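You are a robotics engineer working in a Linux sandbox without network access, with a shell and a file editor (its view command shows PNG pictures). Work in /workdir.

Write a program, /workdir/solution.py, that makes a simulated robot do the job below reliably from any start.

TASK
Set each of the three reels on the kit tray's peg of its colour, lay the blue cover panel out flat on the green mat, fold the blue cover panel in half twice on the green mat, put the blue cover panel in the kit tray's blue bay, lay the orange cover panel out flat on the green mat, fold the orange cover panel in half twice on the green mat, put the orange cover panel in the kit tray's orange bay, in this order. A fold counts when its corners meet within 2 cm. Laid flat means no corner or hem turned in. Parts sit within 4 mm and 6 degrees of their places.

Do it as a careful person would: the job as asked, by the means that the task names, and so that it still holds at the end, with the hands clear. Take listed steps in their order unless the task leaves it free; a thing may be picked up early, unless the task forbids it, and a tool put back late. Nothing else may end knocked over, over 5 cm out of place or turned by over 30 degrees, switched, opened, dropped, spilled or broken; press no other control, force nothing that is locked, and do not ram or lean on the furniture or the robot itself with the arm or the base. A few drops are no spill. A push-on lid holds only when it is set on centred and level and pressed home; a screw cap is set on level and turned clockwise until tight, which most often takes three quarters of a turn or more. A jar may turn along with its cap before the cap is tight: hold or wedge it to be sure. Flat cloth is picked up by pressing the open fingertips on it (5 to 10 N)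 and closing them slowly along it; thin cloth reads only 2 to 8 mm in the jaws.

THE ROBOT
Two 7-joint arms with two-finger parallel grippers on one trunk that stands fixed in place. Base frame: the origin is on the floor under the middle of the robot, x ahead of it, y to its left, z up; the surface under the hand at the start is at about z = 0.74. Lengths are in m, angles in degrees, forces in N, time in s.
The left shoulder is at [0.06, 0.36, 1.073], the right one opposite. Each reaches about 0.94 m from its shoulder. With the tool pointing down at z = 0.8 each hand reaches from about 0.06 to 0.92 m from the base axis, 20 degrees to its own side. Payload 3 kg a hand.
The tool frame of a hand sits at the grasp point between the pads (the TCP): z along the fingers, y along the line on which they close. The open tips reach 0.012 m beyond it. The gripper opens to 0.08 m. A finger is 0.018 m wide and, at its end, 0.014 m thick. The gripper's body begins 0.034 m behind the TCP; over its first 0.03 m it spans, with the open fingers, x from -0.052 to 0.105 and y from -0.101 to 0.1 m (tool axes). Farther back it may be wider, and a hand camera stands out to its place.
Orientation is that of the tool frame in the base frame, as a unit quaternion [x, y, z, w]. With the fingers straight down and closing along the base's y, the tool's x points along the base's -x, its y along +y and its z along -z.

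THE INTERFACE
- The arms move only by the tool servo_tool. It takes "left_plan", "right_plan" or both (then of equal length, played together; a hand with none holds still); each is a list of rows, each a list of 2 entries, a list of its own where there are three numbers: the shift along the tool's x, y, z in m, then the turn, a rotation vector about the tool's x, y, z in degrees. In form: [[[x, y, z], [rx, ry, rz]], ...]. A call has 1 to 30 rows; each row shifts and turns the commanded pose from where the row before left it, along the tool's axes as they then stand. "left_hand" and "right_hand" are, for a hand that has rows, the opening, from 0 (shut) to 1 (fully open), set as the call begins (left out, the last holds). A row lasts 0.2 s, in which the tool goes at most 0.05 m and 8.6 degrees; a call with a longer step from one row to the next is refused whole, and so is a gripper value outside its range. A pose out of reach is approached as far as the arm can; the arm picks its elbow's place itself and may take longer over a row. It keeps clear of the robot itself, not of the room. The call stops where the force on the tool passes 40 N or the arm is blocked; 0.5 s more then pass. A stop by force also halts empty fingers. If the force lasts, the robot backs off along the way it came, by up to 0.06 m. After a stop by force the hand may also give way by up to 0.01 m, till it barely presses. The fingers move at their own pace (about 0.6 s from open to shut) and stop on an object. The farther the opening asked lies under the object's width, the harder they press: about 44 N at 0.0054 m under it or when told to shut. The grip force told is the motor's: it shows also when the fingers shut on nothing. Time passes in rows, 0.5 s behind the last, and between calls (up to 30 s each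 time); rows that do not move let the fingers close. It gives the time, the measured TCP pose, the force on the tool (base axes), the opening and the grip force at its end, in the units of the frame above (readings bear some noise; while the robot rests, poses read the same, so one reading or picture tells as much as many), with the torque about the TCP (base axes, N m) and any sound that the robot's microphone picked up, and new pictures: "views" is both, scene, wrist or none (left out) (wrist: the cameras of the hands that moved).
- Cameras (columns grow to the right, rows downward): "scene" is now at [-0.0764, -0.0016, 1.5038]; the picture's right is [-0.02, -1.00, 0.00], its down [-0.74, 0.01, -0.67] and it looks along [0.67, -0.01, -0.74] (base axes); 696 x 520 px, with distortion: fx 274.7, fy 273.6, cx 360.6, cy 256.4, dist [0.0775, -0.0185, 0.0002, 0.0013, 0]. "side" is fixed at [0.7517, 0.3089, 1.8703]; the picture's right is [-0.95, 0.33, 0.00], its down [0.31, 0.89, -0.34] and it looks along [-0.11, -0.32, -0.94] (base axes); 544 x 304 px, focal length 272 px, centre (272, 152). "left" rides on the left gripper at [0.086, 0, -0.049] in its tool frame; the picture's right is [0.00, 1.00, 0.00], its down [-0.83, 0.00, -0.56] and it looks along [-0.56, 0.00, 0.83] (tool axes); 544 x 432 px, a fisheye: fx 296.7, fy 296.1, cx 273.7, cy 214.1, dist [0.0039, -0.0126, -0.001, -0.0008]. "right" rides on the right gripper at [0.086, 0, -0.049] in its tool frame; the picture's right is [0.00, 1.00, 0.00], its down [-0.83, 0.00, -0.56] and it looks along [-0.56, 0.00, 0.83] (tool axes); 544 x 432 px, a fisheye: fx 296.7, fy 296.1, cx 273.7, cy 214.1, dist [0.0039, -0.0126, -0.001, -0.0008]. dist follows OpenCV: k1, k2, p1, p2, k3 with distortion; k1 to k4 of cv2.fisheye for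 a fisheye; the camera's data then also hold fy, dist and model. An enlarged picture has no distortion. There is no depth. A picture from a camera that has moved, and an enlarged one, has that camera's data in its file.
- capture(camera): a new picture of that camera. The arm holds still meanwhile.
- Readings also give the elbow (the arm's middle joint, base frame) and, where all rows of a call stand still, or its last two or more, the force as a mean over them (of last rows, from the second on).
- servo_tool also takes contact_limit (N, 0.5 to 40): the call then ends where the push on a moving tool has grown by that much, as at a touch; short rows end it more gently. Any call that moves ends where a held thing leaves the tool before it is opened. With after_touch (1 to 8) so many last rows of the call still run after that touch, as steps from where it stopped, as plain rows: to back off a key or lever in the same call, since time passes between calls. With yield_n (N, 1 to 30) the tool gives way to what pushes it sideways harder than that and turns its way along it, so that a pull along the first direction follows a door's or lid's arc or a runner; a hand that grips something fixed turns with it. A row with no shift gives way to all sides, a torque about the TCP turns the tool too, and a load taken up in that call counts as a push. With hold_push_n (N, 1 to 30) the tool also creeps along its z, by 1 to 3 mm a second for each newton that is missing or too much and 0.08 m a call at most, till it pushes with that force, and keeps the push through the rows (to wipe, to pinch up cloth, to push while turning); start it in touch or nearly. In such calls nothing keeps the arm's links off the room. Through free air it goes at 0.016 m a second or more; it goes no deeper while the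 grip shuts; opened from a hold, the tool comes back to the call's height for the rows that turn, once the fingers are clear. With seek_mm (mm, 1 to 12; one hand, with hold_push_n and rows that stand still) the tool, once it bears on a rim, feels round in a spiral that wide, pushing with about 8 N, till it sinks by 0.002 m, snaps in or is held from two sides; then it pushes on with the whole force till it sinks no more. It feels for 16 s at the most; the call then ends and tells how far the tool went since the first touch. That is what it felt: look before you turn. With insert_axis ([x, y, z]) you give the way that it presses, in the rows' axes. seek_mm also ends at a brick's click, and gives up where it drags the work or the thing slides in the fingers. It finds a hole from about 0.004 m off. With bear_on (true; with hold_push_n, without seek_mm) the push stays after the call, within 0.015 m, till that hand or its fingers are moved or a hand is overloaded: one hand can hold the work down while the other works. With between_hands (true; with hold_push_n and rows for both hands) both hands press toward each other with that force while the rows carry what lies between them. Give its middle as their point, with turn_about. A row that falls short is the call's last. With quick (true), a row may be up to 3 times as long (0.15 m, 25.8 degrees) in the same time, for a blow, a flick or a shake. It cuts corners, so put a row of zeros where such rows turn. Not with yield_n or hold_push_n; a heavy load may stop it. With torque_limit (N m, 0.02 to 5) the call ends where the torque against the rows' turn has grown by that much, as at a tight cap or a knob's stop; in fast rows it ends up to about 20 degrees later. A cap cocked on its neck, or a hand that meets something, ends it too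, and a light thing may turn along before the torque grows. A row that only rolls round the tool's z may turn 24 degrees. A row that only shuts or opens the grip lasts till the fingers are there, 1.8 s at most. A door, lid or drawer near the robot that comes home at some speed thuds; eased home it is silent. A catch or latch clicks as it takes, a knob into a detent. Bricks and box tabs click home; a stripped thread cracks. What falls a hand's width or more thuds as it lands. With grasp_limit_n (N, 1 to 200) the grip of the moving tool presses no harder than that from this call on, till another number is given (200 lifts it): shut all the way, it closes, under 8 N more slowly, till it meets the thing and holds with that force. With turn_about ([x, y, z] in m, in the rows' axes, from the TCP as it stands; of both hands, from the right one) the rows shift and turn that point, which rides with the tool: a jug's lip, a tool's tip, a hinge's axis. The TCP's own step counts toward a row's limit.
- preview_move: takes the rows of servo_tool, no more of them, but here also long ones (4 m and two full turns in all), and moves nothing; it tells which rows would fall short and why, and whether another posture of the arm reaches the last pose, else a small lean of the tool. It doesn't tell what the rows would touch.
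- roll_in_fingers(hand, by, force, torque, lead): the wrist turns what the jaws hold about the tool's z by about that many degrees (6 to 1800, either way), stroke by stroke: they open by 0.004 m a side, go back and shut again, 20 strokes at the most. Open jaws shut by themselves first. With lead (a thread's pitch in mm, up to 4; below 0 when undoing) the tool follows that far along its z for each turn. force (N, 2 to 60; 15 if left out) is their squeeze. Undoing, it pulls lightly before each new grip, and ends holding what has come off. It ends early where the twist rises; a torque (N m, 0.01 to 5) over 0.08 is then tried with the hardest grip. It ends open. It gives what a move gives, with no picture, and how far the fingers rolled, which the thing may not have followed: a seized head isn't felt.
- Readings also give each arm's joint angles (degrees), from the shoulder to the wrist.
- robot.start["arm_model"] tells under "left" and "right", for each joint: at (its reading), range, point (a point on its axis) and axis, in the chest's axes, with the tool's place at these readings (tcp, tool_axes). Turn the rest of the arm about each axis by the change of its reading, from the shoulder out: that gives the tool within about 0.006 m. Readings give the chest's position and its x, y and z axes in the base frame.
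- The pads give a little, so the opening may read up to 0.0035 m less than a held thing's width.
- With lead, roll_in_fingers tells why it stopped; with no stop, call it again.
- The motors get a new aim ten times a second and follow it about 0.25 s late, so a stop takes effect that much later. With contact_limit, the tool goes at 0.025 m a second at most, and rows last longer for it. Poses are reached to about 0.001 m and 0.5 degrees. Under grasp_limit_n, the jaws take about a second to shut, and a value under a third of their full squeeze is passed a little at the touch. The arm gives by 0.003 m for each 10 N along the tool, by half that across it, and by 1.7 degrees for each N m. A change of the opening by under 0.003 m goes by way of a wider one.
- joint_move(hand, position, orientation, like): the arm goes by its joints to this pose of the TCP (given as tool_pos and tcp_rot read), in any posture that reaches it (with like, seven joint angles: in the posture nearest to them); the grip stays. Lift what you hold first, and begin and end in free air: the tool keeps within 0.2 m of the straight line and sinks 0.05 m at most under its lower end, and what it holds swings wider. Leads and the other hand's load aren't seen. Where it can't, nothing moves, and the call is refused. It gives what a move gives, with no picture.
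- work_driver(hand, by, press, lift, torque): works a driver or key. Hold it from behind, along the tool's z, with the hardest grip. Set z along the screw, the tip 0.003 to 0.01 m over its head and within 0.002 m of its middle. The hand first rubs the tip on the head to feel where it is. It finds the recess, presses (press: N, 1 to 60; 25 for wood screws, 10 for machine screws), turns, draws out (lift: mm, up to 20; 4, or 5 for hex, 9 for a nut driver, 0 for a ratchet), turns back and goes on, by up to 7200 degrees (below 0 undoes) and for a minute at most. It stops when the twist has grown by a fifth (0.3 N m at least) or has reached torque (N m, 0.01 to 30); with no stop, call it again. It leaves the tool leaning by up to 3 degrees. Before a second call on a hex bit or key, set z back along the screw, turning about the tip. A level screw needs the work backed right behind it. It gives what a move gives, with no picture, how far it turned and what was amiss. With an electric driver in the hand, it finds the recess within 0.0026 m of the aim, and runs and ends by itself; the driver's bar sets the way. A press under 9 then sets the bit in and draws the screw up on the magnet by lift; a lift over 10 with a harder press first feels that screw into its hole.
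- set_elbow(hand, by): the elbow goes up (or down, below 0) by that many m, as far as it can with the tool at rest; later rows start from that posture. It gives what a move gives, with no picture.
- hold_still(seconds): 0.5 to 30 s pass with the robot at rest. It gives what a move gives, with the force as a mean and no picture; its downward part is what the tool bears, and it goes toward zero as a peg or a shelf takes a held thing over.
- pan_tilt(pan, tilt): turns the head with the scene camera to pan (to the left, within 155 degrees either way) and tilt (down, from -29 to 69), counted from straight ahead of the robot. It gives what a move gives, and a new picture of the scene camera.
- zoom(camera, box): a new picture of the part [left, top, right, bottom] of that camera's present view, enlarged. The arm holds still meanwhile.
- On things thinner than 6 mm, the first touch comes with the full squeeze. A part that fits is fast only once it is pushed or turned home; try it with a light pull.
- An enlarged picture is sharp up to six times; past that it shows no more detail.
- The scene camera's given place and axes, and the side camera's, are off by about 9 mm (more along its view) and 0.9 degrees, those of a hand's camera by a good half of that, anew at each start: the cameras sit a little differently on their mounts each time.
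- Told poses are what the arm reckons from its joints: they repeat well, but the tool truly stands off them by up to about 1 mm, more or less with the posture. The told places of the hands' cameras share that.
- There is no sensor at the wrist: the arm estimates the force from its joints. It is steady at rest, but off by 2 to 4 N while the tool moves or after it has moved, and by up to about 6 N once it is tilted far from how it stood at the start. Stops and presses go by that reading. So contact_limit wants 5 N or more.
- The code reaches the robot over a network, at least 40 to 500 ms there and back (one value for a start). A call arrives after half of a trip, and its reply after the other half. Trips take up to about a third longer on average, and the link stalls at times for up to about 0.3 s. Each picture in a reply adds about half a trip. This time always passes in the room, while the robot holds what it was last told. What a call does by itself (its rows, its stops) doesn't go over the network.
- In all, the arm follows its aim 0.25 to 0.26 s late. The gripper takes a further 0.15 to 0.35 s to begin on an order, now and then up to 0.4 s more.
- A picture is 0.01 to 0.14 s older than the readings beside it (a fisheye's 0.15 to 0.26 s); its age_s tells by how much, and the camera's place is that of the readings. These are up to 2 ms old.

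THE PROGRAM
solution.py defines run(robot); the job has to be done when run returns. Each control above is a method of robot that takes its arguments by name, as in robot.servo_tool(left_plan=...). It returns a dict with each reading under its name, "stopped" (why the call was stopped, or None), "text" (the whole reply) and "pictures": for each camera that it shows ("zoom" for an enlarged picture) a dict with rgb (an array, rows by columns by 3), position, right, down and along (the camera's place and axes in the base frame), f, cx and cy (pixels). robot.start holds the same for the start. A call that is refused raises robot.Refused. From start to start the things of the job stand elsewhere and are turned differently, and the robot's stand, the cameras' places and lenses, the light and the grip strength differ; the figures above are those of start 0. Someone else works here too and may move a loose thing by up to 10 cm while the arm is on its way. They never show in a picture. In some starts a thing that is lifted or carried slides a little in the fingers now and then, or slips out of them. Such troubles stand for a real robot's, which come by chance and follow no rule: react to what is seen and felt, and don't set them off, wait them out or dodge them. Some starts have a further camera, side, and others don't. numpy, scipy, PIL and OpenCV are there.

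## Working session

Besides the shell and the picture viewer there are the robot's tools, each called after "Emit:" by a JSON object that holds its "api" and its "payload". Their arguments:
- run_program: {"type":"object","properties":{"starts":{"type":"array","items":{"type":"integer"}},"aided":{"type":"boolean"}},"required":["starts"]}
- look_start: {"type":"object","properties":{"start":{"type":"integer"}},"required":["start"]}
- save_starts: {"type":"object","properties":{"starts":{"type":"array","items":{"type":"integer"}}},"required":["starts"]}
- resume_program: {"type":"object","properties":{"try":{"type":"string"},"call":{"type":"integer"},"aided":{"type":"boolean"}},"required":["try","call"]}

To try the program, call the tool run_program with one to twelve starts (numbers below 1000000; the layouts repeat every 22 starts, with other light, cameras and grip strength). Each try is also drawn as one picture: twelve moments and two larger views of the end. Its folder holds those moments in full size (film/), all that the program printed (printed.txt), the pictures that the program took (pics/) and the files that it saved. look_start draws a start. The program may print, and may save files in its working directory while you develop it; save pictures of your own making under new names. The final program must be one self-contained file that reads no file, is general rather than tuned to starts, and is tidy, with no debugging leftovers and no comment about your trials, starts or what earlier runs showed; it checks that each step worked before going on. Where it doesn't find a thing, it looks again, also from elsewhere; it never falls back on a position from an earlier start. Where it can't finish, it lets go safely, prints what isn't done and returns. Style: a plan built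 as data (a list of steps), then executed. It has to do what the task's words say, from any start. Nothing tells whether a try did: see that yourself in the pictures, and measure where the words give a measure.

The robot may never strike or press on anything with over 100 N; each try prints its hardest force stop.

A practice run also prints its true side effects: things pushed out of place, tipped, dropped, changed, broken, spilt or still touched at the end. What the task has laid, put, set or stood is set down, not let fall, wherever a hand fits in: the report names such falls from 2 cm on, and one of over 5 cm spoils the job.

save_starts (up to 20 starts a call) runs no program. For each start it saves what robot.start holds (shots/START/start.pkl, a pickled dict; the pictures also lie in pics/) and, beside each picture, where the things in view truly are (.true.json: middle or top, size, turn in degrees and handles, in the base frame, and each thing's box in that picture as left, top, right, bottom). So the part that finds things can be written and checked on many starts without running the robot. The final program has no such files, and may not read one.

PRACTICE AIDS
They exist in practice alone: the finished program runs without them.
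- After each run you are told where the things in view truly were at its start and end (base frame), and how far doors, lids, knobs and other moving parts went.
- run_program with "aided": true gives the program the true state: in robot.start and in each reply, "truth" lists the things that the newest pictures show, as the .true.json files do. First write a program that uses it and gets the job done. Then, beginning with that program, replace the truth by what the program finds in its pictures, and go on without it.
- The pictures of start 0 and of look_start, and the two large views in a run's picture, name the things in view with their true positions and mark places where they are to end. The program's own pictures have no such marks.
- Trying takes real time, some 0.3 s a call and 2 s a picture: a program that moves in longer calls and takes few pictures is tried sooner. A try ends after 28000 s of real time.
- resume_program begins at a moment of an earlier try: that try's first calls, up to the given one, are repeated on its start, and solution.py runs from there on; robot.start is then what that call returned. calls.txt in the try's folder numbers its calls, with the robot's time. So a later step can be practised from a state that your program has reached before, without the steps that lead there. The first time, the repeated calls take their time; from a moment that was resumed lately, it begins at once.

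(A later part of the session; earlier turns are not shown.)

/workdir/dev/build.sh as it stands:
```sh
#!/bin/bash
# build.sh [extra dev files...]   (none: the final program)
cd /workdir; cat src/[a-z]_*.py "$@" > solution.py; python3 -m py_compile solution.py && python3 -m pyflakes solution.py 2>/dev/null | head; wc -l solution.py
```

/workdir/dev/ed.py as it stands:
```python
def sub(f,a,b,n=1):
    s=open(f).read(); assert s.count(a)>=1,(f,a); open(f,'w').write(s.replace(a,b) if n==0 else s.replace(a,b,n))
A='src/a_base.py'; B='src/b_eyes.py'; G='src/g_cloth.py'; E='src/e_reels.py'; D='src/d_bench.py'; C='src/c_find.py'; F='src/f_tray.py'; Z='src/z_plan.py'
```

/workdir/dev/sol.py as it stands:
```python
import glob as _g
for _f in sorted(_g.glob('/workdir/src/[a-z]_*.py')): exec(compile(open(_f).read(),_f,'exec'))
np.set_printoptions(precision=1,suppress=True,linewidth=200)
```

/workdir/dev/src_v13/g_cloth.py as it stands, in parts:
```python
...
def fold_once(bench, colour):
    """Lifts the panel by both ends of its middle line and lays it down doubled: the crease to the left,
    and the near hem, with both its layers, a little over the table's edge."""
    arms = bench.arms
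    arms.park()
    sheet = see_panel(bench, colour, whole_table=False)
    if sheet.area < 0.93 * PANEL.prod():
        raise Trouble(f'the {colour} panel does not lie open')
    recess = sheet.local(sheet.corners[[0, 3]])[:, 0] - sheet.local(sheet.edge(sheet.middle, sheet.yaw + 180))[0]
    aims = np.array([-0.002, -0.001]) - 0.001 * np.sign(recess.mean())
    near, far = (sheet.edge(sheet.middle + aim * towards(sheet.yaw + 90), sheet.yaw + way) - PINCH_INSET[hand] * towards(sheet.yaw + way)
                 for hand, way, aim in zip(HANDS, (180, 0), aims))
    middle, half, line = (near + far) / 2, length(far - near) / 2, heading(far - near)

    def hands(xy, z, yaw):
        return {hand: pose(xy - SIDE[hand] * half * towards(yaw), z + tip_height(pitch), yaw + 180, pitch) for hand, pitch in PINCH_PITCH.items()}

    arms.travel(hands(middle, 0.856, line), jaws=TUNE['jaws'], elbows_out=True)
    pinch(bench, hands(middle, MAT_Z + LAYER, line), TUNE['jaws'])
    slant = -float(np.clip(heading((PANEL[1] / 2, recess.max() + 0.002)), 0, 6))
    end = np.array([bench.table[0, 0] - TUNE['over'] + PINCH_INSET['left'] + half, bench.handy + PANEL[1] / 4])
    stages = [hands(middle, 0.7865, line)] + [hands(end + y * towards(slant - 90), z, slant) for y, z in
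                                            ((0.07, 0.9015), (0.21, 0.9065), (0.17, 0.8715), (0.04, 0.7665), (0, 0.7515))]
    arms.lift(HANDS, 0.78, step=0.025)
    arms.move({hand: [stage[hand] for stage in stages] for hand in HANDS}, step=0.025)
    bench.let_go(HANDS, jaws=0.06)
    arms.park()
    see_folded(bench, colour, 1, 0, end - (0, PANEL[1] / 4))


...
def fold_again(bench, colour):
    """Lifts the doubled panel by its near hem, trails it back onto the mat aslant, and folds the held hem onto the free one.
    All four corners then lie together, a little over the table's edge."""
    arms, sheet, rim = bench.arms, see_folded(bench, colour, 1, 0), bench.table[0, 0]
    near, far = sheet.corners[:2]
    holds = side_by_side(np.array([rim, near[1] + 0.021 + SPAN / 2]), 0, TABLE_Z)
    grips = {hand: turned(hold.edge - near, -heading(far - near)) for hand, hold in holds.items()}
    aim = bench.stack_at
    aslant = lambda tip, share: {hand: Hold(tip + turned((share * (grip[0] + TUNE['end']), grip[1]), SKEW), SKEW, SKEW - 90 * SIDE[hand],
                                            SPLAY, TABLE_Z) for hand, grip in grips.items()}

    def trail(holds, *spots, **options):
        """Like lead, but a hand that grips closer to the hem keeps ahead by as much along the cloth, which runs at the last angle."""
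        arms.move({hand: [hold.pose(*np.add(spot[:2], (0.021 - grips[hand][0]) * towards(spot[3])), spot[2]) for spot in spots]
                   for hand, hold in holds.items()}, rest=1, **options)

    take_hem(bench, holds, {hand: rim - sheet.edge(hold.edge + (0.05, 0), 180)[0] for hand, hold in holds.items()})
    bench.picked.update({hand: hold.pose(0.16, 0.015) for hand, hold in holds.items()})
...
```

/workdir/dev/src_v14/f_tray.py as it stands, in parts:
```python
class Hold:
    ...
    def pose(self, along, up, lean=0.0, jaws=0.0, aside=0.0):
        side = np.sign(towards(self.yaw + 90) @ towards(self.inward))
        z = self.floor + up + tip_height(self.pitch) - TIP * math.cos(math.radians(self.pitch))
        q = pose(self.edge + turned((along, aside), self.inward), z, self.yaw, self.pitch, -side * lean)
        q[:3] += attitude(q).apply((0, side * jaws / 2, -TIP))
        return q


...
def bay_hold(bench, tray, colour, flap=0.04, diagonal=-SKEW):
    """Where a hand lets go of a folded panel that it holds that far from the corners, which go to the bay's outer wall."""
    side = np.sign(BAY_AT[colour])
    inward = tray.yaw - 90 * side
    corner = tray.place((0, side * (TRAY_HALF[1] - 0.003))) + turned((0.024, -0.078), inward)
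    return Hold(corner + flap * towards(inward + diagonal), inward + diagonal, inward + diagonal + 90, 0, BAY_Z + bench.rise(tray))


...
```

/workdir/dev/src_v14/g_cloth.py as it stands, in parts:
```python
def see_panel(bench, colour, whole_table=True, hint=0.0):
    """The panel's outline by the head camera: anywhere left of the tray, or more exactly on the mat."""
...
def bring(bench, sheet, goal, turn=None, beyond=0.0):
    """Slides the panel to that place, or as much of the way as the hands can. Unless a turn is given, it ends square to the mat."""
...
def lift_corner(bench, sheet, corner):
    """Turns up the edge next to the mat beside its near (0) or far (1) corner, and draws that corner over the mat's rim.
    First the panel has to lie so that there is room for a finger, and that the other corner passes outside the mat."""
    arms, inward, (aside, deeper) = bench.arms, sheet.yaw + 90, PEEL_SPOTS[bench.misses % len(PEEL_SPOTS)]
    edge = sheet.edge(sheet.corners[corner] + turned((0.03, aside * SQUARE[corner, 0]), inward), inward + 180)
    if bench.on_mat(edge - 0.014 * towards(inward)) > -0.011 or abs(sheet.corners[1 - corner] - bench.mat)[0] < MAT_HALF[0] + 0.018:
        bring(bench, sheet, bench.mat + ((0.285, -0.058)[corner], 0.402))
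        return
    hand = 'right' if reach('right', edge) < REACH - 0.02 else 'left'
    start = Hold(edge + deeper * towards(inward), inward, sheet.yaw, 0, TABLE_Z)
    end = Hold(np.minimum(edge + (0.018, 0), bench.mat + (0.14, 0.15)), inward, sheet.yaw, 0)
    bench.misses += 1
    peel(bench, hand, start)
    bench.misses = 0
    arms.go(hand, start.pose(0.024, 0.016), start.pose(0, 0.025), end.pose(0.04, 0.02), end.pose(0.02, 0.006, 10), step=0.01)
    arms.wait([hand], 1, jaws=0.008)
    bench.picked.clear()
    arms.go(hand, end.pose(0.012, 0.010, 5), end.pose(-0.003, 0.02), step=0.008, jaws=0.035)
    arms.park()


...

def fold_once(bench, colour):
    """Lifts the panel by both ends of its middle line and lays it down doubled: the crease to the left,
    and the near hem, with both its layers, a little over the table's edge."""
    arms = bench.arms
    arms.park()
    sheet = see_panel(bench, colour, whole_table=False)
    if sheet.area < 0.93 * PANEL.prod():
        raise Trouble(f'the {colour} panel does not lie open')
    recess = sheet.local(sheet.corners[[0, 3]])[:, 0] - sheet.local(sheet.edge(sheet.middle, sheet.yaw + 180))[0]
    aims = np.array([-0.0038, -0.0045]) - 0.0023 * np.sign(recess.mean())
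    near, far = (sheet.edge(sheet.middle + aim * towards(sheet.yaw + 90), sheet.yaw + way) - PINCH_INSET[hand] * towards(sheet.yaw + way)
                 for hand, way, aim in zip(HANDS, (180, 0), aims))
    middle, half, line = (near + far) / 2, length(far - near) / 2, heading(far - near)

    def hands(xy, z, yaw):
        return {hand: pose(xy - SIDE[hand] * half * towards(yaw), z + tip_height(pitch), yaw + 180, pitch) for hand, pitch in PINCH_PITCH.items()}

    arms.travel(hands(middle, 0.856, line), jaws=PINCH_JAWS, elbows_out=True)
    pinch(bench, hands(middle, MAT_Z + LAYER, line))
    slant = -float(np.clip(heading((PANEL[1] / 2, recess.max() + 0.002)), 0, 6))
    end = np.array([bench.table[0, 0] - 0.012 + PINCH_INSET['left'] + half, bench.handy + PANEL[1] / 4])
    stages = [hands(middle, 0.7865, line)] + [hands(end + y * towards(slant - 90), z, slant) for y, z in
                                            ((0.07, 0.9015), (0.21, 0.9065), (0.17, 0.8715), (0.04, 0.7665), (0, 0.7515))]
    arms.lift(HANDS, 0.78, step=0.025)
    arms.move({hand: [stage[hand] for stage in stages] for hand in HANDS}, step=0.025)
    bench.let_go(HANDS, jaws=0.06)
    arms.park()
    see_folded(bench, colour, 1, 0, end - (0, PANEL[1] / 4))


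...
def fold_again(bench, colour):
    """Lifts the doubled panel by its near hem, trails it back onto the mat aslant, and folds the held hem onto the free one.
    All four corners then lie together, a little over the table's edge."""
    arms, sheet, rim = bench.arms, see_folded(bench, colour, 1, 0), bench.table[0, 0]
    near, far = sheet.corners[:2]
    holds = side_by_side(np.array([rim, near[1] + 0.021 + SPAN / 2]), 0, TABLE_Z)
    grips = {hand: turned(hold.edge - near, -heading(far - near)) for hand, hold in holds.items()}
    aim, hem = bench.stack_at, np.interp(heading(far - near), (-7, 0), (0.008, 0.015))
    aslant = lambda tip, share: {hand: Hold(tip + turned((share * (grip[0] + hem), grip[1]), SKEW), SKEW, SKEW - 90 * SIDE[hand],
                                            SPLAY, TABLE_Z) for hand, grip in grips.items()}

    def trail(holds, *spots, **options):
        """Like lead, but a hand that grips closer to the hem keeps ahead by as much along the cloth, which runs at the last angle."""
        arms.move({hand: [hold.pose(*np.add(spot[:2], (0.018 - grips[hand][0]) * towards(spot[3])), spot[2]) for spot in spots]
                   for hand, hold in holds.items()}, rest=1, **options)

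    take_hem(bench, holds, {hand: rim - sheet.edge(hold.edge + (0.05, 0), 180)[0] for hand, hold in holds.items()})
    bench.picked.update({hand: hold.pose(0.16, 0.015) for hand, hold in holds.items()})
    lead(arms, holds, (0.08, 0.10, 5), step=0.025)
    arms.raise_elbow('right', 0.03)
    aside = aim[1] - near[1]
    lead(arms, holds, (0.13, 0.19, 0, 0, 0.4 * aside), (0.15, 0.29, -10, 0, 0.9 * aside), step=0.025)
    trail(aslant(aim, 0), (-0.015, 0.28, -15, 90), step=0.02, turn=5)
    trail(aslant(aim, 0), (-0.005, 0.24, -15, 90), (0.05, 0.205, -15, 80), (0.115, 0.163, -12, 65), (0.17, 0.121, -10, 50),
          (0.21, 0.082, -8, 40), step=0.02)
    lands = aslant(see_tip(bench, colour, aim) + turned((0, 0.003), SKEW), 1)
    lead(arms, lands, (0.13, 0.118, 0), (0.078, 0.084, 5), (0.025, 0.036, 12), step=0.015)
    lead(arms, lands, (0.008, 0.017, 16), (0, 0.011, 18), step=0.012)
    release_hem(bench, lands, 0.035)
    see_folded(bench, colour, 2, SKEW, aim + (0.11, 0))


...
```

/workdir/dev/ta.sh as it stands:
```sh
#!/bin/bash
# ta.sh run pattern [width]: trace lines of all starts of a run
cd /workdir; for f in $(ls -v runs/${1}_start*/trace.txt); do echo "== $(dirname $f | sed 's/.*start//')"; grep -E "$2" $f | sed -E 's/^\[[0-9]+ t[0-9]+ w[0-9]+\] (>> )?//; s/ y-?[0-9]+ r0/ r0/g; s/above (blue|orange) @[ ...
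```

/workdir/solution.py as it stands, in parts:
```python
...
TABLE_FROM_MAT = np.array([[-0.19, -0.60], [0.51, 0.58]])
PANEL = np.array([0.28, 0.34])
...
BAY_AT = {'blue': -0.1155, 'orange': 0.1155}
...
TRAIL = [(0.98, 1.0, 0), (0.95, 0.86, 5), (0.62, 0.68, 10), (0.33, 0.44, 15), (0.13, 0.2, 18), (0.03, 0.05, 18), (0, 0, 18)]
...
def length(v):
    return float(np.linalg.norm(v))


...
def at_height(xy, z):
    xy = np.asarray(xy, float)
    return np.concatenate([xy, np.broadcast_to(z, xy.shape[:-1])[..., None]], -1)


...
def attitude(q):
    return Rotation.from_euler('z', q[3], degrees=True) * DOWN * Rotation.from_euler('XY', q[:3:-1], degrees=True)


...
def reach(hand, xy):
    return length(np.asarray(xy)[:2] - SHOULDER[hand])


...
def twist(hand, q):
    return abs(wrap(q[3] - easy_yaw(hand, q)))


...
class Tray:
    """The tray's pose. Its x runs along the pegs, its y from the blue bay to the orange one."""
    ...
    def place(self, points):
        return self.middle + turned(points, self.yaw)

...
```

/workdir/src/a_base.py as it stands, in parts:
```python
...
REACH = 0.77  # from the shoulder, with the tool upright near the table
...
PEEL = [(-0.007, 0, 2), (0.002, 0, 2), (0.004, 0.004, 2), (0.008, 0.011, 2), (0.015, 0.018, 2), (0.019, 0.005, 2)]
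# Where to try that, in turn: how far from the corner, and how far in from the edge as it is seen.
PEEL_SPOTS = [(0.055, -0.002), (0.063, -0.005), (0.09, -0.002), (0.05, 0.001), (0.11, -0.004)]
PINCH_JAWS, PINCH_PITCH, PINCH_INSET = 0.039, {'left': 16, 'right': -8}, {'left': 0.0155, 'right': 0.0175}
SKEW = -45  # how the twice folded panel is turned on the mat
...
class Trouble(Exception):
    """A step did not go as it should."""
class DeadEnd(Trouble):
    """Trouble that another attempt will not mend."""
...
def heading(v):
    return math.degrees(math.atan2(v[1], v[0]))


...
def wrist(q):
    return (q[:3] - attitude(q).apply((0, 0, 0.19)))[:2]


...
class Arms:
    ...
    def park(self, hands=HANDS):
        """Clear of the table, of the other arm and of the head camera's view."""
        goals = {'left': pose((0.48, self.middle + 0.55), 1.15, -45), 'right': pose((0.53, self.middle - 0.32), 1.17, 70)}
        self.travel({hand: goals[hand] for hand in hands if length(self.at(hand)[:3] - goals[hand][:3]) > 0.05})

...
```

View /workdir/dev/m_a.png

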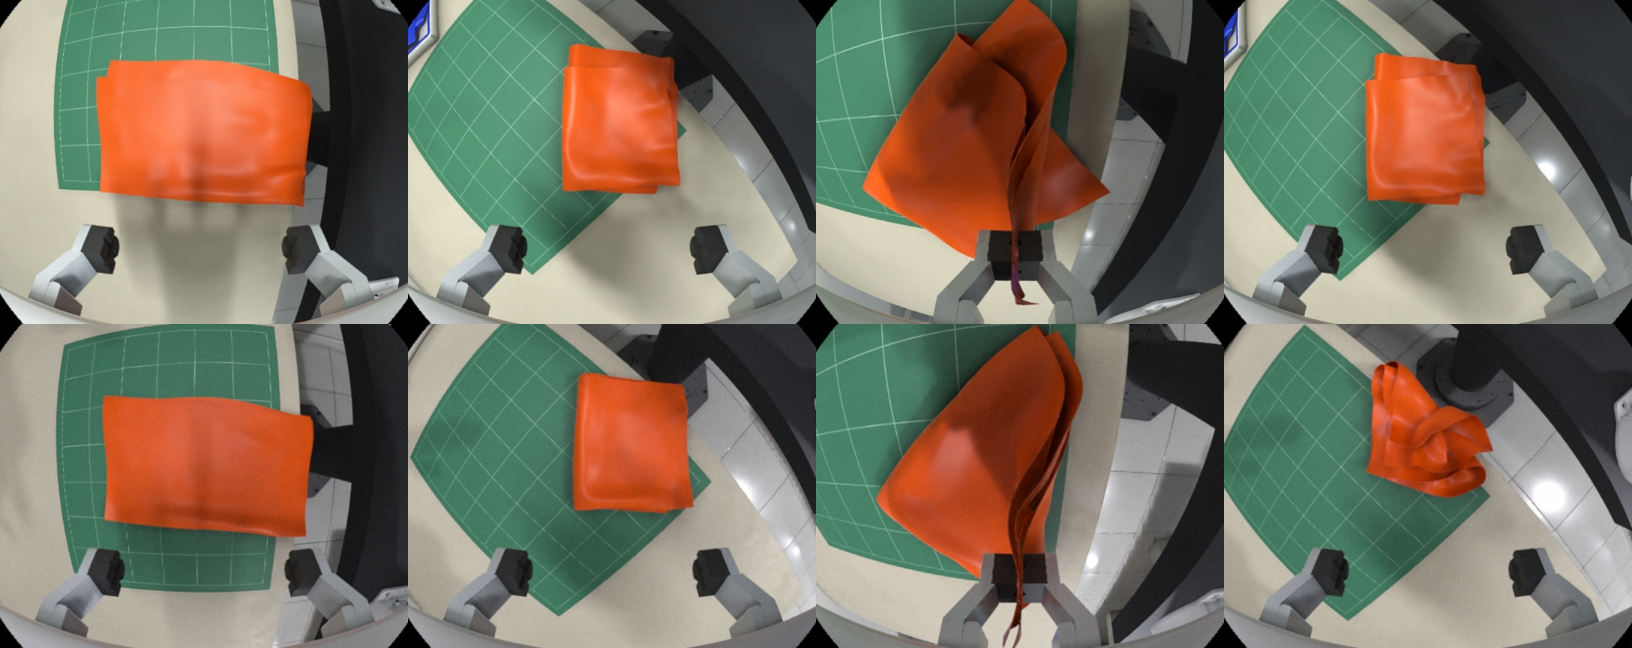

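```bash
cd /workdir && sed -n '/^def bay_in_reach/,$p' src/f_tray.py; python3 - <<'EOF'
exec(open('solution.py').read())
class B: pass
b=B(); b.mat=np.array([.49,.015]); b.table=b.mat+TABLE_FROM_MAT; b.rise=lambda t:0
b.wall = at_height(np.linspace(b.table[0], (b.table[1, 0], b.table[0, 1]), 24) - (0, 0.015), 0.9)
for name,t,c in (('300o',Tray(np.array([.588,-.458]),-86),'orange'),('300b',Tray(np.array([.588,-.458]),-86),'blue'),('302o',Tray(np.array([.599,-.457]),-97),'orange')):
    d=bay_hold(b,t,c,0.03); free=length(PANEL/2)-0.03
    print(name,t.place((0,BAY_AT[c])))
    for al,up,le in TRAIL:
        q=d.pose(al*free,up*free+0.011,le); box=np.array(list(itertools.product((-0.052,0.105),(-.101,.101),(-0.064,-0.034))))
        print('  ',q.round(2),'miny',(attitude(q).apply(box)+q[:3])[:,1].min().round(3),'tw',round(twist('right',q)),'r',round(reach('right',q),2))
EOF
ls runs/089_start300/film
```

```text
def bay_in_reach(bench, tray, colour, margin):
    """Whether the bay is on the tray's far side, where the right hand works freely, but not too far."""
    hold = bay_hold(bench, tray, colour)
    return (abs(wrap(tray.yaw + 90 * np.sign(BAY_AT[colour]))) < 28 - 400 * margin
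            and reach('right', wrist(hold.pose(-0.01, 0, 18))) < REACH + 0.02 - margin)


def mat_is_free(bench, tray, margin):
    """Whether the tray leaves room for an open panel, and for the right hand in both folds."""
    things = bench.obstacles(tray=tray)
    poses = [pose(bench.mat + (0.11, -0.02), 0.757, 180, -8),
             Hold(bench.stack_at, SKEW, SKEW + 90, SPLAY, TABLE_Z).pose(0.21, 0.082, -8),
             side_by_side(np.array([bench.table[0, 0], bench.handy]), 0, TABLE_Z)['right'].pose(-0.02, -0.019, 22, 0.08)]
    return ((np.abs(tray.walls() - bench.mat - PANEL_AT) - PANEL / 2).max(1).min() > 0.012 + margin
            and min(clearance(q, things) for q in poses) > margin)


def tray_stroke(bench, goal, turn, share, spot, out):
    """The tray's poses on its way to the goal, held at that spot of a wall, and how hard that way is.
    It keeps off the room's wall even if it lags, and its low side should neither climb the mat's rim nor twist the grip."""
    start, stages = bench.tray, [bench.tray]
    for s in np.linspace(0, share, 13)[1:]:
        tray = Tray(start.middle + s * (goal.middle - start.middle), start.yaw + s * turn)
        lagging = [tray.place(spot) + turned(TRAY_HALF * SQUARE - spot, tray.yaw - lag * np.clip(s * turn / 4, -22, 22)) for lag in (0, 0.5, 1)]
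        tray.middle[1] += max(0, bench.table[0, 1] + 0.004 - np.min(lagging, (0, 1))[1])
        stages.append(tray)
    low = (TRAY_HALF * SQUARE)[np.argsort(SQUARE @ towards(out))[:2]]
    on_mat = np.array([bench.on_mat(tray.place(np.linspace(*low, 9))).max() > 0 for tray in stages])
    torque = np.mean([turned(stages[-1].place(foot) - stages[-1].place(spot), 90)
                      @ unit(stages[-1].place(foot) - stages[-2].place(foot) + 1e-9) for foot in (*low, -spot)])
    return stages, 4 * np.sum(on_mat[1:] & ~on_mat[:-1]) + 3 * abs(torque) + 5 * (1 - share) + abs(turn) / 400


def best_stroke(bench, goal):
    """By which wall to take the tray, and its poses on the way to the goal, or part of the way if the hand cannot follow."""
    least, options = wrap(goal.yaw - bench.tray.yaw), []
    walls = [((0, np.sign(y) * (TRAY_HALF[1] - 0.0015)), 90 * np.sign(y)) for colour, y in BAY_AT.items() if colour not in bench.stowed]
    walls += [((side * (TRAY_HALF[0] - 0.0015), y), 90 - 90 * side) for side in (1, -1) for y in (-0.165, -0.115, 0.115, 0.165)]
    turns = {least, wrap(least, -125 * np.sign(least)) if abs(least) > 120 else least}
    for share, turn, (spot, out) in itertools.product((1, 0.5), turns, walls):
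        stages, cost = tray_stroke(bench, goal, turn, share, np.array(spot), out)
        options += [(cost, stages, spot, out, half) for half in (90, -90)]
    for _, stages, spot, out, half in sorted(options, key=lambda option: option[0]):
        lead = np.clip(2 * (stages[-1].yaw - stages[0].yaw), -bench.tray_lag, bench.tray_lag) * np.minimum(1, np.arange(13) / 4)
        poses = [pose(tray.place(spot), STRIP_Z - 0.003, tray.yaw + out + half + ahead) for tray, ahead in zip(stages, lead)]
        if all(0.3 < reach('right', q) < REACH and twist('right', q) < 148 for q in poses) and all(
                clearance(q, things[things[:, 2] > 0.78]) > 0.008 for q, things in zip(poses, (bench.obstacles(tray=tray) for tray in stages))):
            return poses, spot, out, half
    raise Trouble('there is no way to move the tray')


def shift_tray(bench, goal):
    """Takes the tray by a wall, lifts that side a little and draws the tray toward the goal."""
    arms = bench.arms
    poses, spot, out, half = best_stroke(bench, goal)
    arms.alone('right', raised(poses[0], 0.16), jaws=0.02)
    bench.track_tray(bench.eyes.camera('right'))
    grip, outside = pose(bench.tray.place(spot), poses[0][2], bench.tray.yaw + out + half), 0.004 * towards(bench.tray.yaw + out)
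    arms.go('right', raised(grip, 0.025, outside))
    if arms.feel('right', raised(grip, 0, outside)):
        raise Trouble("the hand met something at the tray's wall")
    arms.go('right', grip, rest=2, jaws=0, grasp_limit_n=200)
    if not 0.0008 < arms.width('right') < 0.007:
        raise Trouble("the jaws missed the tray's wall")
    arms.glide({'right': [raised(q, 0.007) for q in [grip] + poses[1:]]}, step=0.02, turn=5)
    end = arms.at('right')
    arms.glide({'right': [pose(end, grip[2], end[3])]}, step=0.005)
    bench.let_go(['right'], jaws=arms.width('right') + 0.009)
    yaw = end[3] - out - half
    bench.tray = Tray(end[:2] - turned(spot, yaw), yaw)
    bench.overview()
    bench.tray_lag = min(18.0, abs(wrap(yaw - bench.tray.yaw)))


def place_tray(bench, colour):
    """Unless it suits as it stands, moves the tray to the nearest place that is clear of the mat, with that bay on the far side."""
    suits = lambda tray, margin: bay_in_reach(bench, tray, colour, margin) and mat_is_free(bench, tray, margin)
    facing = -90 * np.sign(BAY_AT[colour])
    bench.overview()
    for _ in range(6):
        if suits(bench.tray, 0.004):
            return
        turns = (*range(-16, 17, 8), np.clip(wrap(bench.tray.yaw - facing), -19, 19))
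        places = [Tray(bench.mat + (x, y), facing + turn) for x, y, turn in
                  itertools.product(np.arange(-0.04, 0.21, 0.01), np.arange(-0.44, -0.15, 0.01), turns)]
        places = sorted((tray for tray in places if np.all(tray.corners() > np.maximum(bench.table[0] + (-0.04, 0.004), (0.26, -1)))),
                        key=bench.tray.apart)
        goal = next((tray for tray in places if suits(tray, 0.018)), None)
        if goal is None:
            break
        shift_tray(bench, goal)
    raise Trouble('the tray does not stand where it is needed')


def return_tray(bench):
    bench.overview()
    for _ in range(4):
        if bench.tray.apart(bench.tray_home) > 0.03:
            shift_tray(bench, bench.tray_home)
    if bench.tray.apart(bench.tray_home) > 0.045:
        raise Trouble('the tray is not back in its place')
300o [ 0.70321865 -0.44994313]
   [  0.62  -0.53   0.96 -41.     0.     0.  ] miny -0.641 tw 69 r 0.58
   [  0.62  -0.53   0.93 -41.     0.     5.  ] miny -0.634 tw 70 r 0.59
   [  0.67  -0.48   0.9  -41.     0.    10.  ] miny -0.582 tw 75 r 0.62
   [  0.7   -0.44   0.85 -41.     0.    15.  ] miny -0.536 tw 79 r 0.65
   [  0.73  -0.41   0.8  -41.     0.    18.  ] miny -0.505 tw 82 r 0.67
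   [  0.74  -0.39   0.78 -41.     0.    18.  ] miny -0.49 tw 83 r 0.68
   [  0.74  -0.39   0.77 -41.     0.    18.  ] miny -0.486 tw 84 r 0.68
300b [ 0.47278135 -0.46605687]
   [  0.56  -0.38   0.96 139.     0.     0.  ] miny -0.53 tw 97 r 0.5
   [  0.55  -0.39   0.93 139.     0.     5.  ] miny -0.539 tw 97 r 0.49
   [  0.51  -0.44   0.9  139.     0.    10.  ] miny -0.591 tw 104 r 0.46
   [  0.47  -0.48   0.85 139.     0.    15.  ] miny -0.636 tw 110 r 0.43
   [  0.45  -0.51   0.8  139.     0.    18.  ] miny -0.666 tw 115 r 0.42
   [  0.44  -0.52   0.78 139.     0.    18.  ] miny -0.681 tw 118 r 0.41
   [  0.43  -0.53   0.77 139.     0.    18.  ] miny -0.685 tw 118 r 0.41
302o [ 0.71363908 -0.47107591]
   [  0.62  -0.53   0.96 -52.     0.     0.  ] miny -0.638 tw 80 r 0.58
   [  0.62  -0.53   0.93 -52.     0.     5.  ] miny -0.632 tw 80 r 0.59
   [  0.67  -0.49   0.9  -52.     0.    10.  ] miny -0.59 tw 85 r 0.63
   [  0.72  -0.46   0.85 -52.     0.    15.  ] miny -0.552 tw 89 r 0.66
   [  0.75  -0.43   0.8  -52.     0.    18.  ] miny -0.526 tw 91 r 0.69
   [  0.76  -0.42   0.78 -52.     0.    18.  ] miny -0.515 tw 92 r 0.7
   [  0.77  -0.42   0.77 -52.     0.    18.  ] miny -0.511 tw 92 r 0.71
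00_0s.png
01_19s.png
02_55s.png
03_77s.png
04_106s.png
05_135s.png
06_187s.png
07_231s.png
08_289s.png
09_363s.png
10_475s.png
11_561s.png
```

```bash
cd /workdir && dev/ta.sh 086 'fold1 |flat |fold2 |stowed ' 150 | grep -v "^$"; python3 - <<'EOF'
import numpy as np
def turned(p,d):
    c,s=np.cos(np.radians(d)),np.sin(np.radians(d)); return np.asarray(p)@np.array([[c,s],[-s,c]])
B={300:(-86,[[0.41,-0.542,0.744],[0.417,-0.544,0.746],[0.413,-0.532,0.744],[0.407,-0.527,0.745]]),
301:(-93,[[0.342,-0.411,0.745],[0.353,-0.411,0.749],[0.346,-0.41,0.744],[0.346,-0.408,0.745]]),
302:(-95,[[0.388,-0.411,0.748],[0.399,-0.414,0.749],[0.383,-0.407,0.744],[0.386,-0.406,0.747]]),
303:(-65,[[0.5,-0.542,0.744],[0.511,-0.54,0.749],[0.504,-0.543,0.744],[0.501,-0.538,0.745]]),
304:(-96,[[0.374,-0.562,0.747],[0.389,-0.564,0.747],[0.375,-0.556,0.744],[0.37,-0.557,0.748]]),
305:(-74,[[0.433,-0.512,0.755],[0.447,-0.519,0.75],[0.46,-0.526,0.745],[0.441,-0.524,0.751]]),
306:(-74,[[0.504,-0.46,0.758],[0.513,-0.457,0.755],[0.502,-0.466,0.747],[0.484,-0.456,0.762]]),
307:(-97,[[0.461,-0.429,0.752],[0.475,-0.434,0.758],[0.47,-0.424,0.744],[0.476,-0.421,0.745]]),
308:(120,[[0.768,-0.221,0.744],[0.755,-0.227,0.746],[0.77,-0.232,0.744],[0.771,-0.232,0.745]]),
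309:(-114,[[0.378,-0.517,0.745],[0.385,-0.521,0.746],[0.379,-0.513,0.744],[0.38,-0.504,0.746]])}
O={302:(-95,[[0.769,-0.305,0.744],[0.751,-0.298,0.754],[0.778,-0.299,0.751],[0.749,-0.296,0.759]]),
307:(-97,[[0.833,-0.348,0.748],[0.831,-0.334,0.755],[0.84,-0.328,0.744],[0.814,-0.318,0.758]]),
308:(120,[[0.539,-0.517,0.746],[0.533,-0.516,0.744],[0.53,-0.535,0.744],[0.547,-0.537,0.749]])}
for D,s in((B,1),(O,-1)):
  for n,(y,C) in D.items():
    C=np.array(C); C=C if s>0 else C[[2,3,0,1]]
    L=turned(C[:,:2]-C[:,:2].mean(0),-(y+90*s))*1000
    print(n,'M%.0f'%(1000*np.linalg.norm(C[:,None]-C[None],axis=2).max()),' '.join('%d,%d,%d'%(round(a),round(b),round(z*1000-742)) for (a,b),z in zip(L,C[:,2])))
EOF
```

```text
== 2
== lay the blue panel out flat on the mat True elbow-wall 0.19 elbowz 1.21
fold1 H near -6,-0 far -8,5 ang -0.6 top16
flat 218,3,113 218,2,109 -2,8,0 -6,20,-1 top113 o0.44 seen -3,8
fold2 M13 -9,11,-5 -7,11,1 2,5,-2 -0,16,-1 top48 o0.26 seen -8,12 -46 155,181
fold2 M14 -9,9,1 -4,11,6 4,7,0 -0,16,2 top47 o0.26 seen -9,8 -47 156,180
stowed -63,-73,16 -56,-73,14 176,49,42 157,72,32 top82 o0.33 seen 73,52 20 330,172 0.41
== lay the orange panel out flat on the mat True elbow-wall 0.19 elbowz 1.21
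== 4
== lay the blue panel out flat on the mat True elbow-wall 0.24 elbowz 1.21
fold1 H near -7,-1 far -7,4 ang -0.6 top15
flat 214,-1,106 214,0,103 -12,10,-1 -9,18,3 top106 o0.44 seen -13,10
fold2 M13 -14,14,-4 -10,16,2 -3,7,-2 -2,14,1 top35 o0.27 seen -12,12 -46 149,186
stowed M16 -71,-74,2 -64,-75,6 -56,-79,5 -56,-72,4 top42 o0.26 seen 10,-5 -7 155,191 0.27
== lay the orange panel out flat on the mat True elbow-wall 0.24 elbowz 1.22
fold1 H near -10,6 far -10,5 ang -7.4 top16
flat 217,15,112 218,7,109 -5,-13,-4 -3,4,-1 top112 o0.43 seen -6,-14
fold2 M15 -12,2,-5 -7,-7,1 -12,-10,-7 -12,4,-5 top21 o0.27 seen -9,-10 -45 150,178
stowed M19 -73,-67,19 -61,-75,18 -70,-66,16 -71,-59,17 top30 o0.26 seen 5,-5 -6 157,187 0.27
== 6
== lay the blue panel out flat on the mat False elbow-wall 0.29 elbowz 1.18
== 9
== lay the blue panel out flat on the mat True elbow-wall 0.24 elbowz 1.21
fold1 H near -7,-1 far -8,4 ang -0.6 top15
flat 216,1,112 217,2,108 -10,-0,-4 -9,8,-1 top112 o0.44 seen -11,-1
fold2 M10 -14,2,-3 -7,4,4 -8,-1,-4 -10,7,-2 top31 o0.27 seen -12,4 -42 149,185
stowed M12 -67,-76,2 -56,-77,7 -58,-75,3 -62,-69,3 top33 o0.27 seen 9,-4 -6 159,188 0.28
== lay the orange panel out flat on the mat True elbow-wall 0.24 elbowz 1.22
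fold1 H near -9,3 far -9,6 ang -7.4 top17
flat 218,15,111 218,10,110 -1,-11,-1 -3,11,-1 top114 o0.44 seen -1,-10
fold2 M23 -4,4,5 -2,-2,5 -4,-10,-2 -11,12,-2 top22 o0.28 seen -4,-9 -43 151,181
stowed M25 -62,-63,18 -58,-70,18 -61,-69,19 -69,-49,13 top32 o0.26 seen 10,-5 -7 159,187 0.27
== 15
== lay the blue panel out flat on the mat True elbow-wall 0.24 elbowz 1.17
fold1 H near -6,-1 far -6,3 ang -0.6 top16
flat 217,15,109 219,6,114 -1,-7,-2 4,-3,2 top114 o0.44 seen -1,-8
fold2 M23 -11,1,15 -3,-1,11 -3,-6,-5 0,-3,-1 top33 o0.26 seen -15,-3 -42 148,184
stowed M17 -67,-80,5 -52,-83,7 -52,-79,4 -50,-78,6 top36 o0.26 seen 4,1 1 154,188 0.27
== lay the orange panel out flat on the mat True elbow-wall 0.24 elbowz 1.22
fold1 H near -9,4 far -10,5 ang -6.7 top15
flat 218,8,111 224,2,105 -5,-5,-3 -3,10,-1 top117 o0.42 seen -5,-6
fold2 M18 -8,2,-4 -1,-7,8 -5,-5,-4 -3,9,-1 top24 o0.28 seen -3,-9 -42 160,184
stowed M25 -73,-69,7 -60,-79,10 -67,-68,7 -67,-55,8 top29 o0.27 seen 6,-7 -5 165,187 0.28
== 16
== lay the blue panel out flat on the mat False elbow-wall 0.24 elbowz 1.40
== 18
== lay the blue panel out flat on the mat True elbow-wall 0.34 elbowz 1.13
fold1 H near -7,-1 far -7,4 ang -1.2 top15
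flat 217,3,113 217,5,110 -5,8,-4 -2,11,0 top113 o0.42 seen -6,7
fold2 M21 -12,12,-7 -5,9,1 3,2,-2 6,4,0 top35 o0.27 seen -8,9 -48 155,188
stowed M20 -73,-78,2 -63,-79,7 -53,-79,5 -57,-80,6 top27 o0.27 seen 8,-6 -7 163,194 0.29
== lay the orange panel out flat on the mat True elbow-wall 0.34 elbowz 1.12
fold1 H near -9,5 far -10,4 ang -7.2 top17
flat 216,11,110 217,6,108 -2,-7,-3 -2,11,-1 top115 o0.42 seen -3,-7
fold2 M16 -6,5,-3 -3,1,3 -4,-6,-4 -7,10,-3 top23 o0.27 seen -4,-5 -43 153,180
stowed M13 -69,-65,13 -60,-70,12 -65,-71,12 -68,-60,11 top24 o0.27 seen 10,-3 -10 162,187 0.27
== 19
== lay the blue panel out flat on the mat True elbow-wall 0.29 elbowz 1.22
fold1 H near -6,-0 far -6,5 ang -4.4 top15
flat 212,-1,96 217,3,118 1,-5,0 6,3,2 top118 o0.43 seen 1,-4
fold2 M19 -13,4,-2 -8,1,9 0,-5,-3 6,2,0 top33 o0.27 seen -12,-1 -49 154,182
stowed M23 -62,-80,2 -60,-84,16 -50,-71,4 -47,-70,5 top36 o0.27 seen 7,-5 -4 154,190 0.28
== lay the orange panel out flat on the mat True elbow-wall 0.29 elbowz 1.22
fold1 H near -12,3 far -10,5 ang -6.8 top17
flat 216,15,109 216,9,108 -7,-8,-3 -9,10,-2 top112 o0.44 seen -8,-8
fold2 M17 -13,3,-4 -11,-1,1 -11,-7,-4 -14,9,-3 top24 o0.27 seen -10,-7 -43 154,179
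stowed M18 -69,-67,4 -60,-74,8 -66,-72,2 -69,-59,5 top28 o0.26 seen 8,2 -8 161,186 0.27
300 M20 -2,-6,2 5,-8,4 2,4,2 -4,10,3
301 M12 -5,-1,3 6,-1,7 -1,0,2 -1,2,3
302 M18 -1,-2,6 10,-4,7 -6,2,2 -3,3,5
303 M12 -4,1,2 7,-2,7 -1,-2,2 -2,4,3
304 M20 -3,-3,5 12,-3,5 -2,4,2 -7,2,6
305 M32 -10,11,13 2,1,8 13,-10,3 -5,-2,9
306 M30 3,-1,16 13,-1,13 -1,-6,5 -15,8,20
307 M18 -9,-3,10 5,-6,16 -1,3,2 5,7,3
308 M17 -5,-5,2 9,-6,4 -1,5,2 -2,6,3
309 M18 -1,-4,3 7,-5,4 -2,0,2 -4,9,4
302 M30 -16,-2,9 13,-2,17 -8,5,2 11,-1,12
307 M37 -10,-5,2 17,-12,16 -5,15,6 -2,2,13
308 M26 -11,-4,2 3,-14,7 6,7,4 1,11,2
```

```bash
cd /workdir && python3 - <<'EOF'
exec(open('dev/ed.py').read())
sub(A,"PEEL_SPOTS = [(0.055, -0.002), (0.063, -0.005), (0.09, -0.002), (0.05, 0.001), (0.11, -0.004)]","PEEL_SPOTS = [(0.055, 0.001), (0.063, -0.005), (0.055, -0.002), (0.09, -0.002), (0.11, -0.004)]")
sub(A,"# Where to try that, in turn: how far","# Where to try that, in turn (at a far corner from the third on): how far")
sub(G,"PEEL_SPOTS[bench.misses % len(PEEL_SPOTS)]","PEEL_SPOTS[(bench.misses + 2 * corner) % len(PEEL_SPOTS)]")
sub(G,"aims = np.array([-0.0038, -0.0045]) - 0.0023 * np.sign(recess.mean())","aims = np.array([-0.002, -0.001]) - 0.001 * np.sign(recess.mean())")
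sub(G,'''def fold_once(bench, colour):''','''def see_open(bench, colour):
    """The outline of the open panel on the mat. A pleat that a missed pinch has left in it is drawn out first."""
    for _ in range(4):
        bench.arms.park()
        sheet = see_panel(bench, colour, whole_table=False)
        if sheet.area > 0.93 * PANEL.prod():
            return sheet
        if sheet.area < 0.7 * PANEL.prod():
            break
        bring(bench, sheet, sheet.middle + (0, 0.035 if sheet.middle[1] < bench.mat[1] - 0.012 else -0.035))
    raise DeadEnd(f'the {colour} panel does not lie open')


def fold_once(bench, colour):''')
sub(G,'''    arms = bench.arms
    arms.park()
    sheet = see_panel(bench, colour, whole_table=False)
    if sheet.area < 0.93 * PANEL.prod():
        raise Trouble(f'the {colour} panel does not lie open')
    recess''','''    arms, sheet = bench.arms, see_open(bench, colour)
    recess''')
sub(G,"    aim, hem = bench.stack_at, np.interp(heading(far - near), (-7, 0), (0.008, 0.015))\n",
"    aim = bench.stack_at\n    hem, shear = (np.interp(heading(far - near), (-7, 0), ends) for ends in ((0.008, 0.014), (0.009, 0.006)))\n")
sub(G,"turned((0, 0.003), SKEW)","turned((0, shear), SKEW)")
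sub(F,'''but not too far."""''','''but not too far, nor too close to the room's wall."""''')
sub(F,"            and reach('right', wrist(hold.pose(-0.01, 0, 18))) < REACH + 0.02 - margin)",
"            and reach('right', wrist(hold.pose(-0.01, 0, 18))) < REACH + 0.02 - margin\n            and hold.pose(0.18, 0)[1] > bench.table[0, 1] + 0.088 + margin)")
EOF
dev/build.sh; (timeout 60 python3 dev/mock.py 0 1 2 3 4 5 6 7 8 9 10 > /tmp/m1 2>&1 &  timeout 60 python3 dev/mock.py 11 12 13 14 15 16 17 18 19 20 21 > /tmp/m2 2>&1; wait); cat /tmp/m1 /tmp/m2 | sed -E 's/ f2 .*//' | paste - - - | cut -c1-230
```

```text
1388 solution.py
0 mat [59.   1.5] tray [  7. -40.] 120 [clear 1 [  7 -40] 109] [near 0 [  7 -40] 109]	    [clear 3 [  6 -37] -71] [near 0 [  6 -37] -71]	    [back 3 [  7 -39] 120] 1.6s
1 mat [ 44.  -13.5] tray [ 13. -23.] -99 [clear 1 [ 14 -34] 109] [near 0 [ 14 -34] 109]	    [clear 1 [ 14 -33] -90] [near 0 [ 14 -33] -90]	    [back 1 [ 13 -23] -99] 2.3s
2 mat [44.   6.5] tray [ 12. -39.] 68 [clear 0 [ 12 -39] 68] [near 0 [ 12 -39] 68]	    [clear 2 [ 13 -34] -71] [near 0 [ 13 -34] -71]	    [back 2 [ 12 -39] 68] 1.2s
3 mat [54.  -3.5] tray [  1. -18.] -3 [clear 2 [  6 -39] 71] [near 0 [  6 -39] 71]	    [clear 2 [  8 -36] -71] [near 0 [  8 -36] -71]	    [back 2 [  1 -18] -3] 3.5s
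4 mat [49.   1.5] tray [ 12. -40.] 113 [clear 0 [ 12 -40] 113] [near 0 [ 12 -40] 113]	    [clear 1 [ 11 -39] -109] [near 0 [ 11 -39] -109]	    [back 2 [ 12 -40] 113] 1.4s
5 mat [54.  -3.5] tray [  5. -35.] 96 [clear 0 [  5 -35] 96] [near 0 [  5 -35] 96]	    [clear 1 [  5 -33] -90] [near 0 [  5 -33] -90]	    [back 1 [  5 -32] 96] 0.9s
6 mat [44.  -3.5] tray [ 16. -38.] -95 [clear 1 [ 16 -38] 109] [near 0 [ 16 -38] 109]	    [clear 1 [ 16 -38] -106] [near 0 [ 16 -38] -106]	    [back 1 [ 16 -38] -95] 1.3s
7 mat [44.  -3.5] tray [  5. -37.] 106 [clear 0 [  5 -37] 106] [near 0 [  5 -37] 106]	    [clear 1 [  5 -35] -98] [near 0 [  5 -35] -98]	    [back 2 [  5 -37] 106] 0.7s
8 mat [54.  -3.5] tray [  6. -33.] -90 [clear 1 [  6 -33] 90] [near 0 [  6 -33] 90]	    [clear 1 [  6 -33] -90] [near 0 [  6 -33] -90]	    [back 0 [  6 -33] -90] 0.9s
9 mat [49.   1.5] tray [ 16. -33.] -132 [clear 1 [ 15 -34] 109] [near 0 [ 15 -34] 109]	    [clear 2 [ 11 -37] -109] [near 0 [ 11 -37] -109]	    [back 1 [ 16 -33] -132] 1.5s
10 mat [59.  -8.5] tray [ 10. -29.] 91 [clear 1 [  4 -33] 91] [near 0 [  4 -33] 91]	    [clear 1 [  3 -33] -90] [near 0 [  3 -33] -90]	    [back 2 [ 10 -29] 91] 1.2s
11 mat [49.   1.5] tray [  9. -41.] -100 [clear 1 [  9 -39] 109] [near 0 [  9 -39] 109]	    [clear 1 [  9 -39] -109] [near 0 [  9 -39] -109]	    [back 1 [  9 -41] -100] 0.9s
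12 mat [49.  -8.5] tray [ 15. -38.] -97 [clear 3 [ 11 -39] 71] [near 0 [ 11 -39] 71]	    [clear 2 [ 13 -34] -71] [near 0 [ 13 -34] -71]	    [back 1 [ 15 -38] -97] 1.6s
13 mat [49.   1.5] tray [  5. -37.] -80 [clear 2 [  5 -38] 74] [near 0 [  5 -38] 74]	    [clear 2 [ 10 -39] -109] [near 0 [ 10 -39] -109]	    [back 1 [  5 -37] -80] 2.5s
14 mat [49.   1.5] tray [ 11. -41.] 92 [clear 0 [ 11 -41] 92] [near 0 [ 11 -41] 92]	    [clear 1 [ 11 -39] -109] [near 0 [ 11 -39] -109]	    [back 3 [ 11 -41] 92] 1.1s
15 mat [49.   1.5] tray [  1. -20.] -173 [clear 2 [  1 -38] 109] [near 0 [  1 -38] 109]	    [clear 2 [  1 -39] -109] [near 0 [  1 -39] -109]	    [back 2 [  1 -20] -173] 4.1s
16 mat [49.   1.5] tray [ 10. -37.] -98 [clear 2 [ 10 -35] 109] [near 0 [ 10 -35] 109]	    [clear 1 [ 10 -35] -98] [near 0 [ 10 -35] -98]	    [back 0 [ 10 -35] -98] 1.6s
17 mat [49.   1.5] tray [ 14. -36.] 113 [clear 0 [ 14 -36] 113] [near 0 [ 14 -36] 113]	    [clear 1 [ 13 -33] -90] [near 0 [ 13 -33] -90]	    [back 2 [ 14 -36] 113] 0.8s
18 mat [49.  -8.5] tray [  8. -38.] 93 [clear 0 [  8 -38] 93] [near 0 [  8 -38] 93]	    [clear 1 [  8 -38] -106] [near 0 [  8 -38] -106]	    [back 2 [  8 -36] 93] 0.8s
19 mat [54.  -3.5] tray [  8. -32.] 16 [clear 1 [  6 -37] 71] [near 0 [  6 -37] 71]	    [clear 2 [  8 -36] -71] [near 0 [  8 -36] -71]	    [back 2 [  8 -32] 16] 1.5s
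20 mat [59.   1.5] tray [ 11. -41.] 117 [clear 1 [  7 -41] 109] [near 0 [  7 -41] 109]	    [clear 2 [  4 -36] -74] [near 0 [  4 -36] -74]	    [back 3 [ 11 -40] 117] 1.4s
21 mat [49.   1.5] tray [ 16. -39.] -97 [clear 3 [ 11 -39] 71] [near 0 [ 11 -39] 71]	    [clear 2 [ 13 -34] -71] [near 0 [ 13 -34] -71]	    [back 1 [ 16 -39] -97] 1.8s
```

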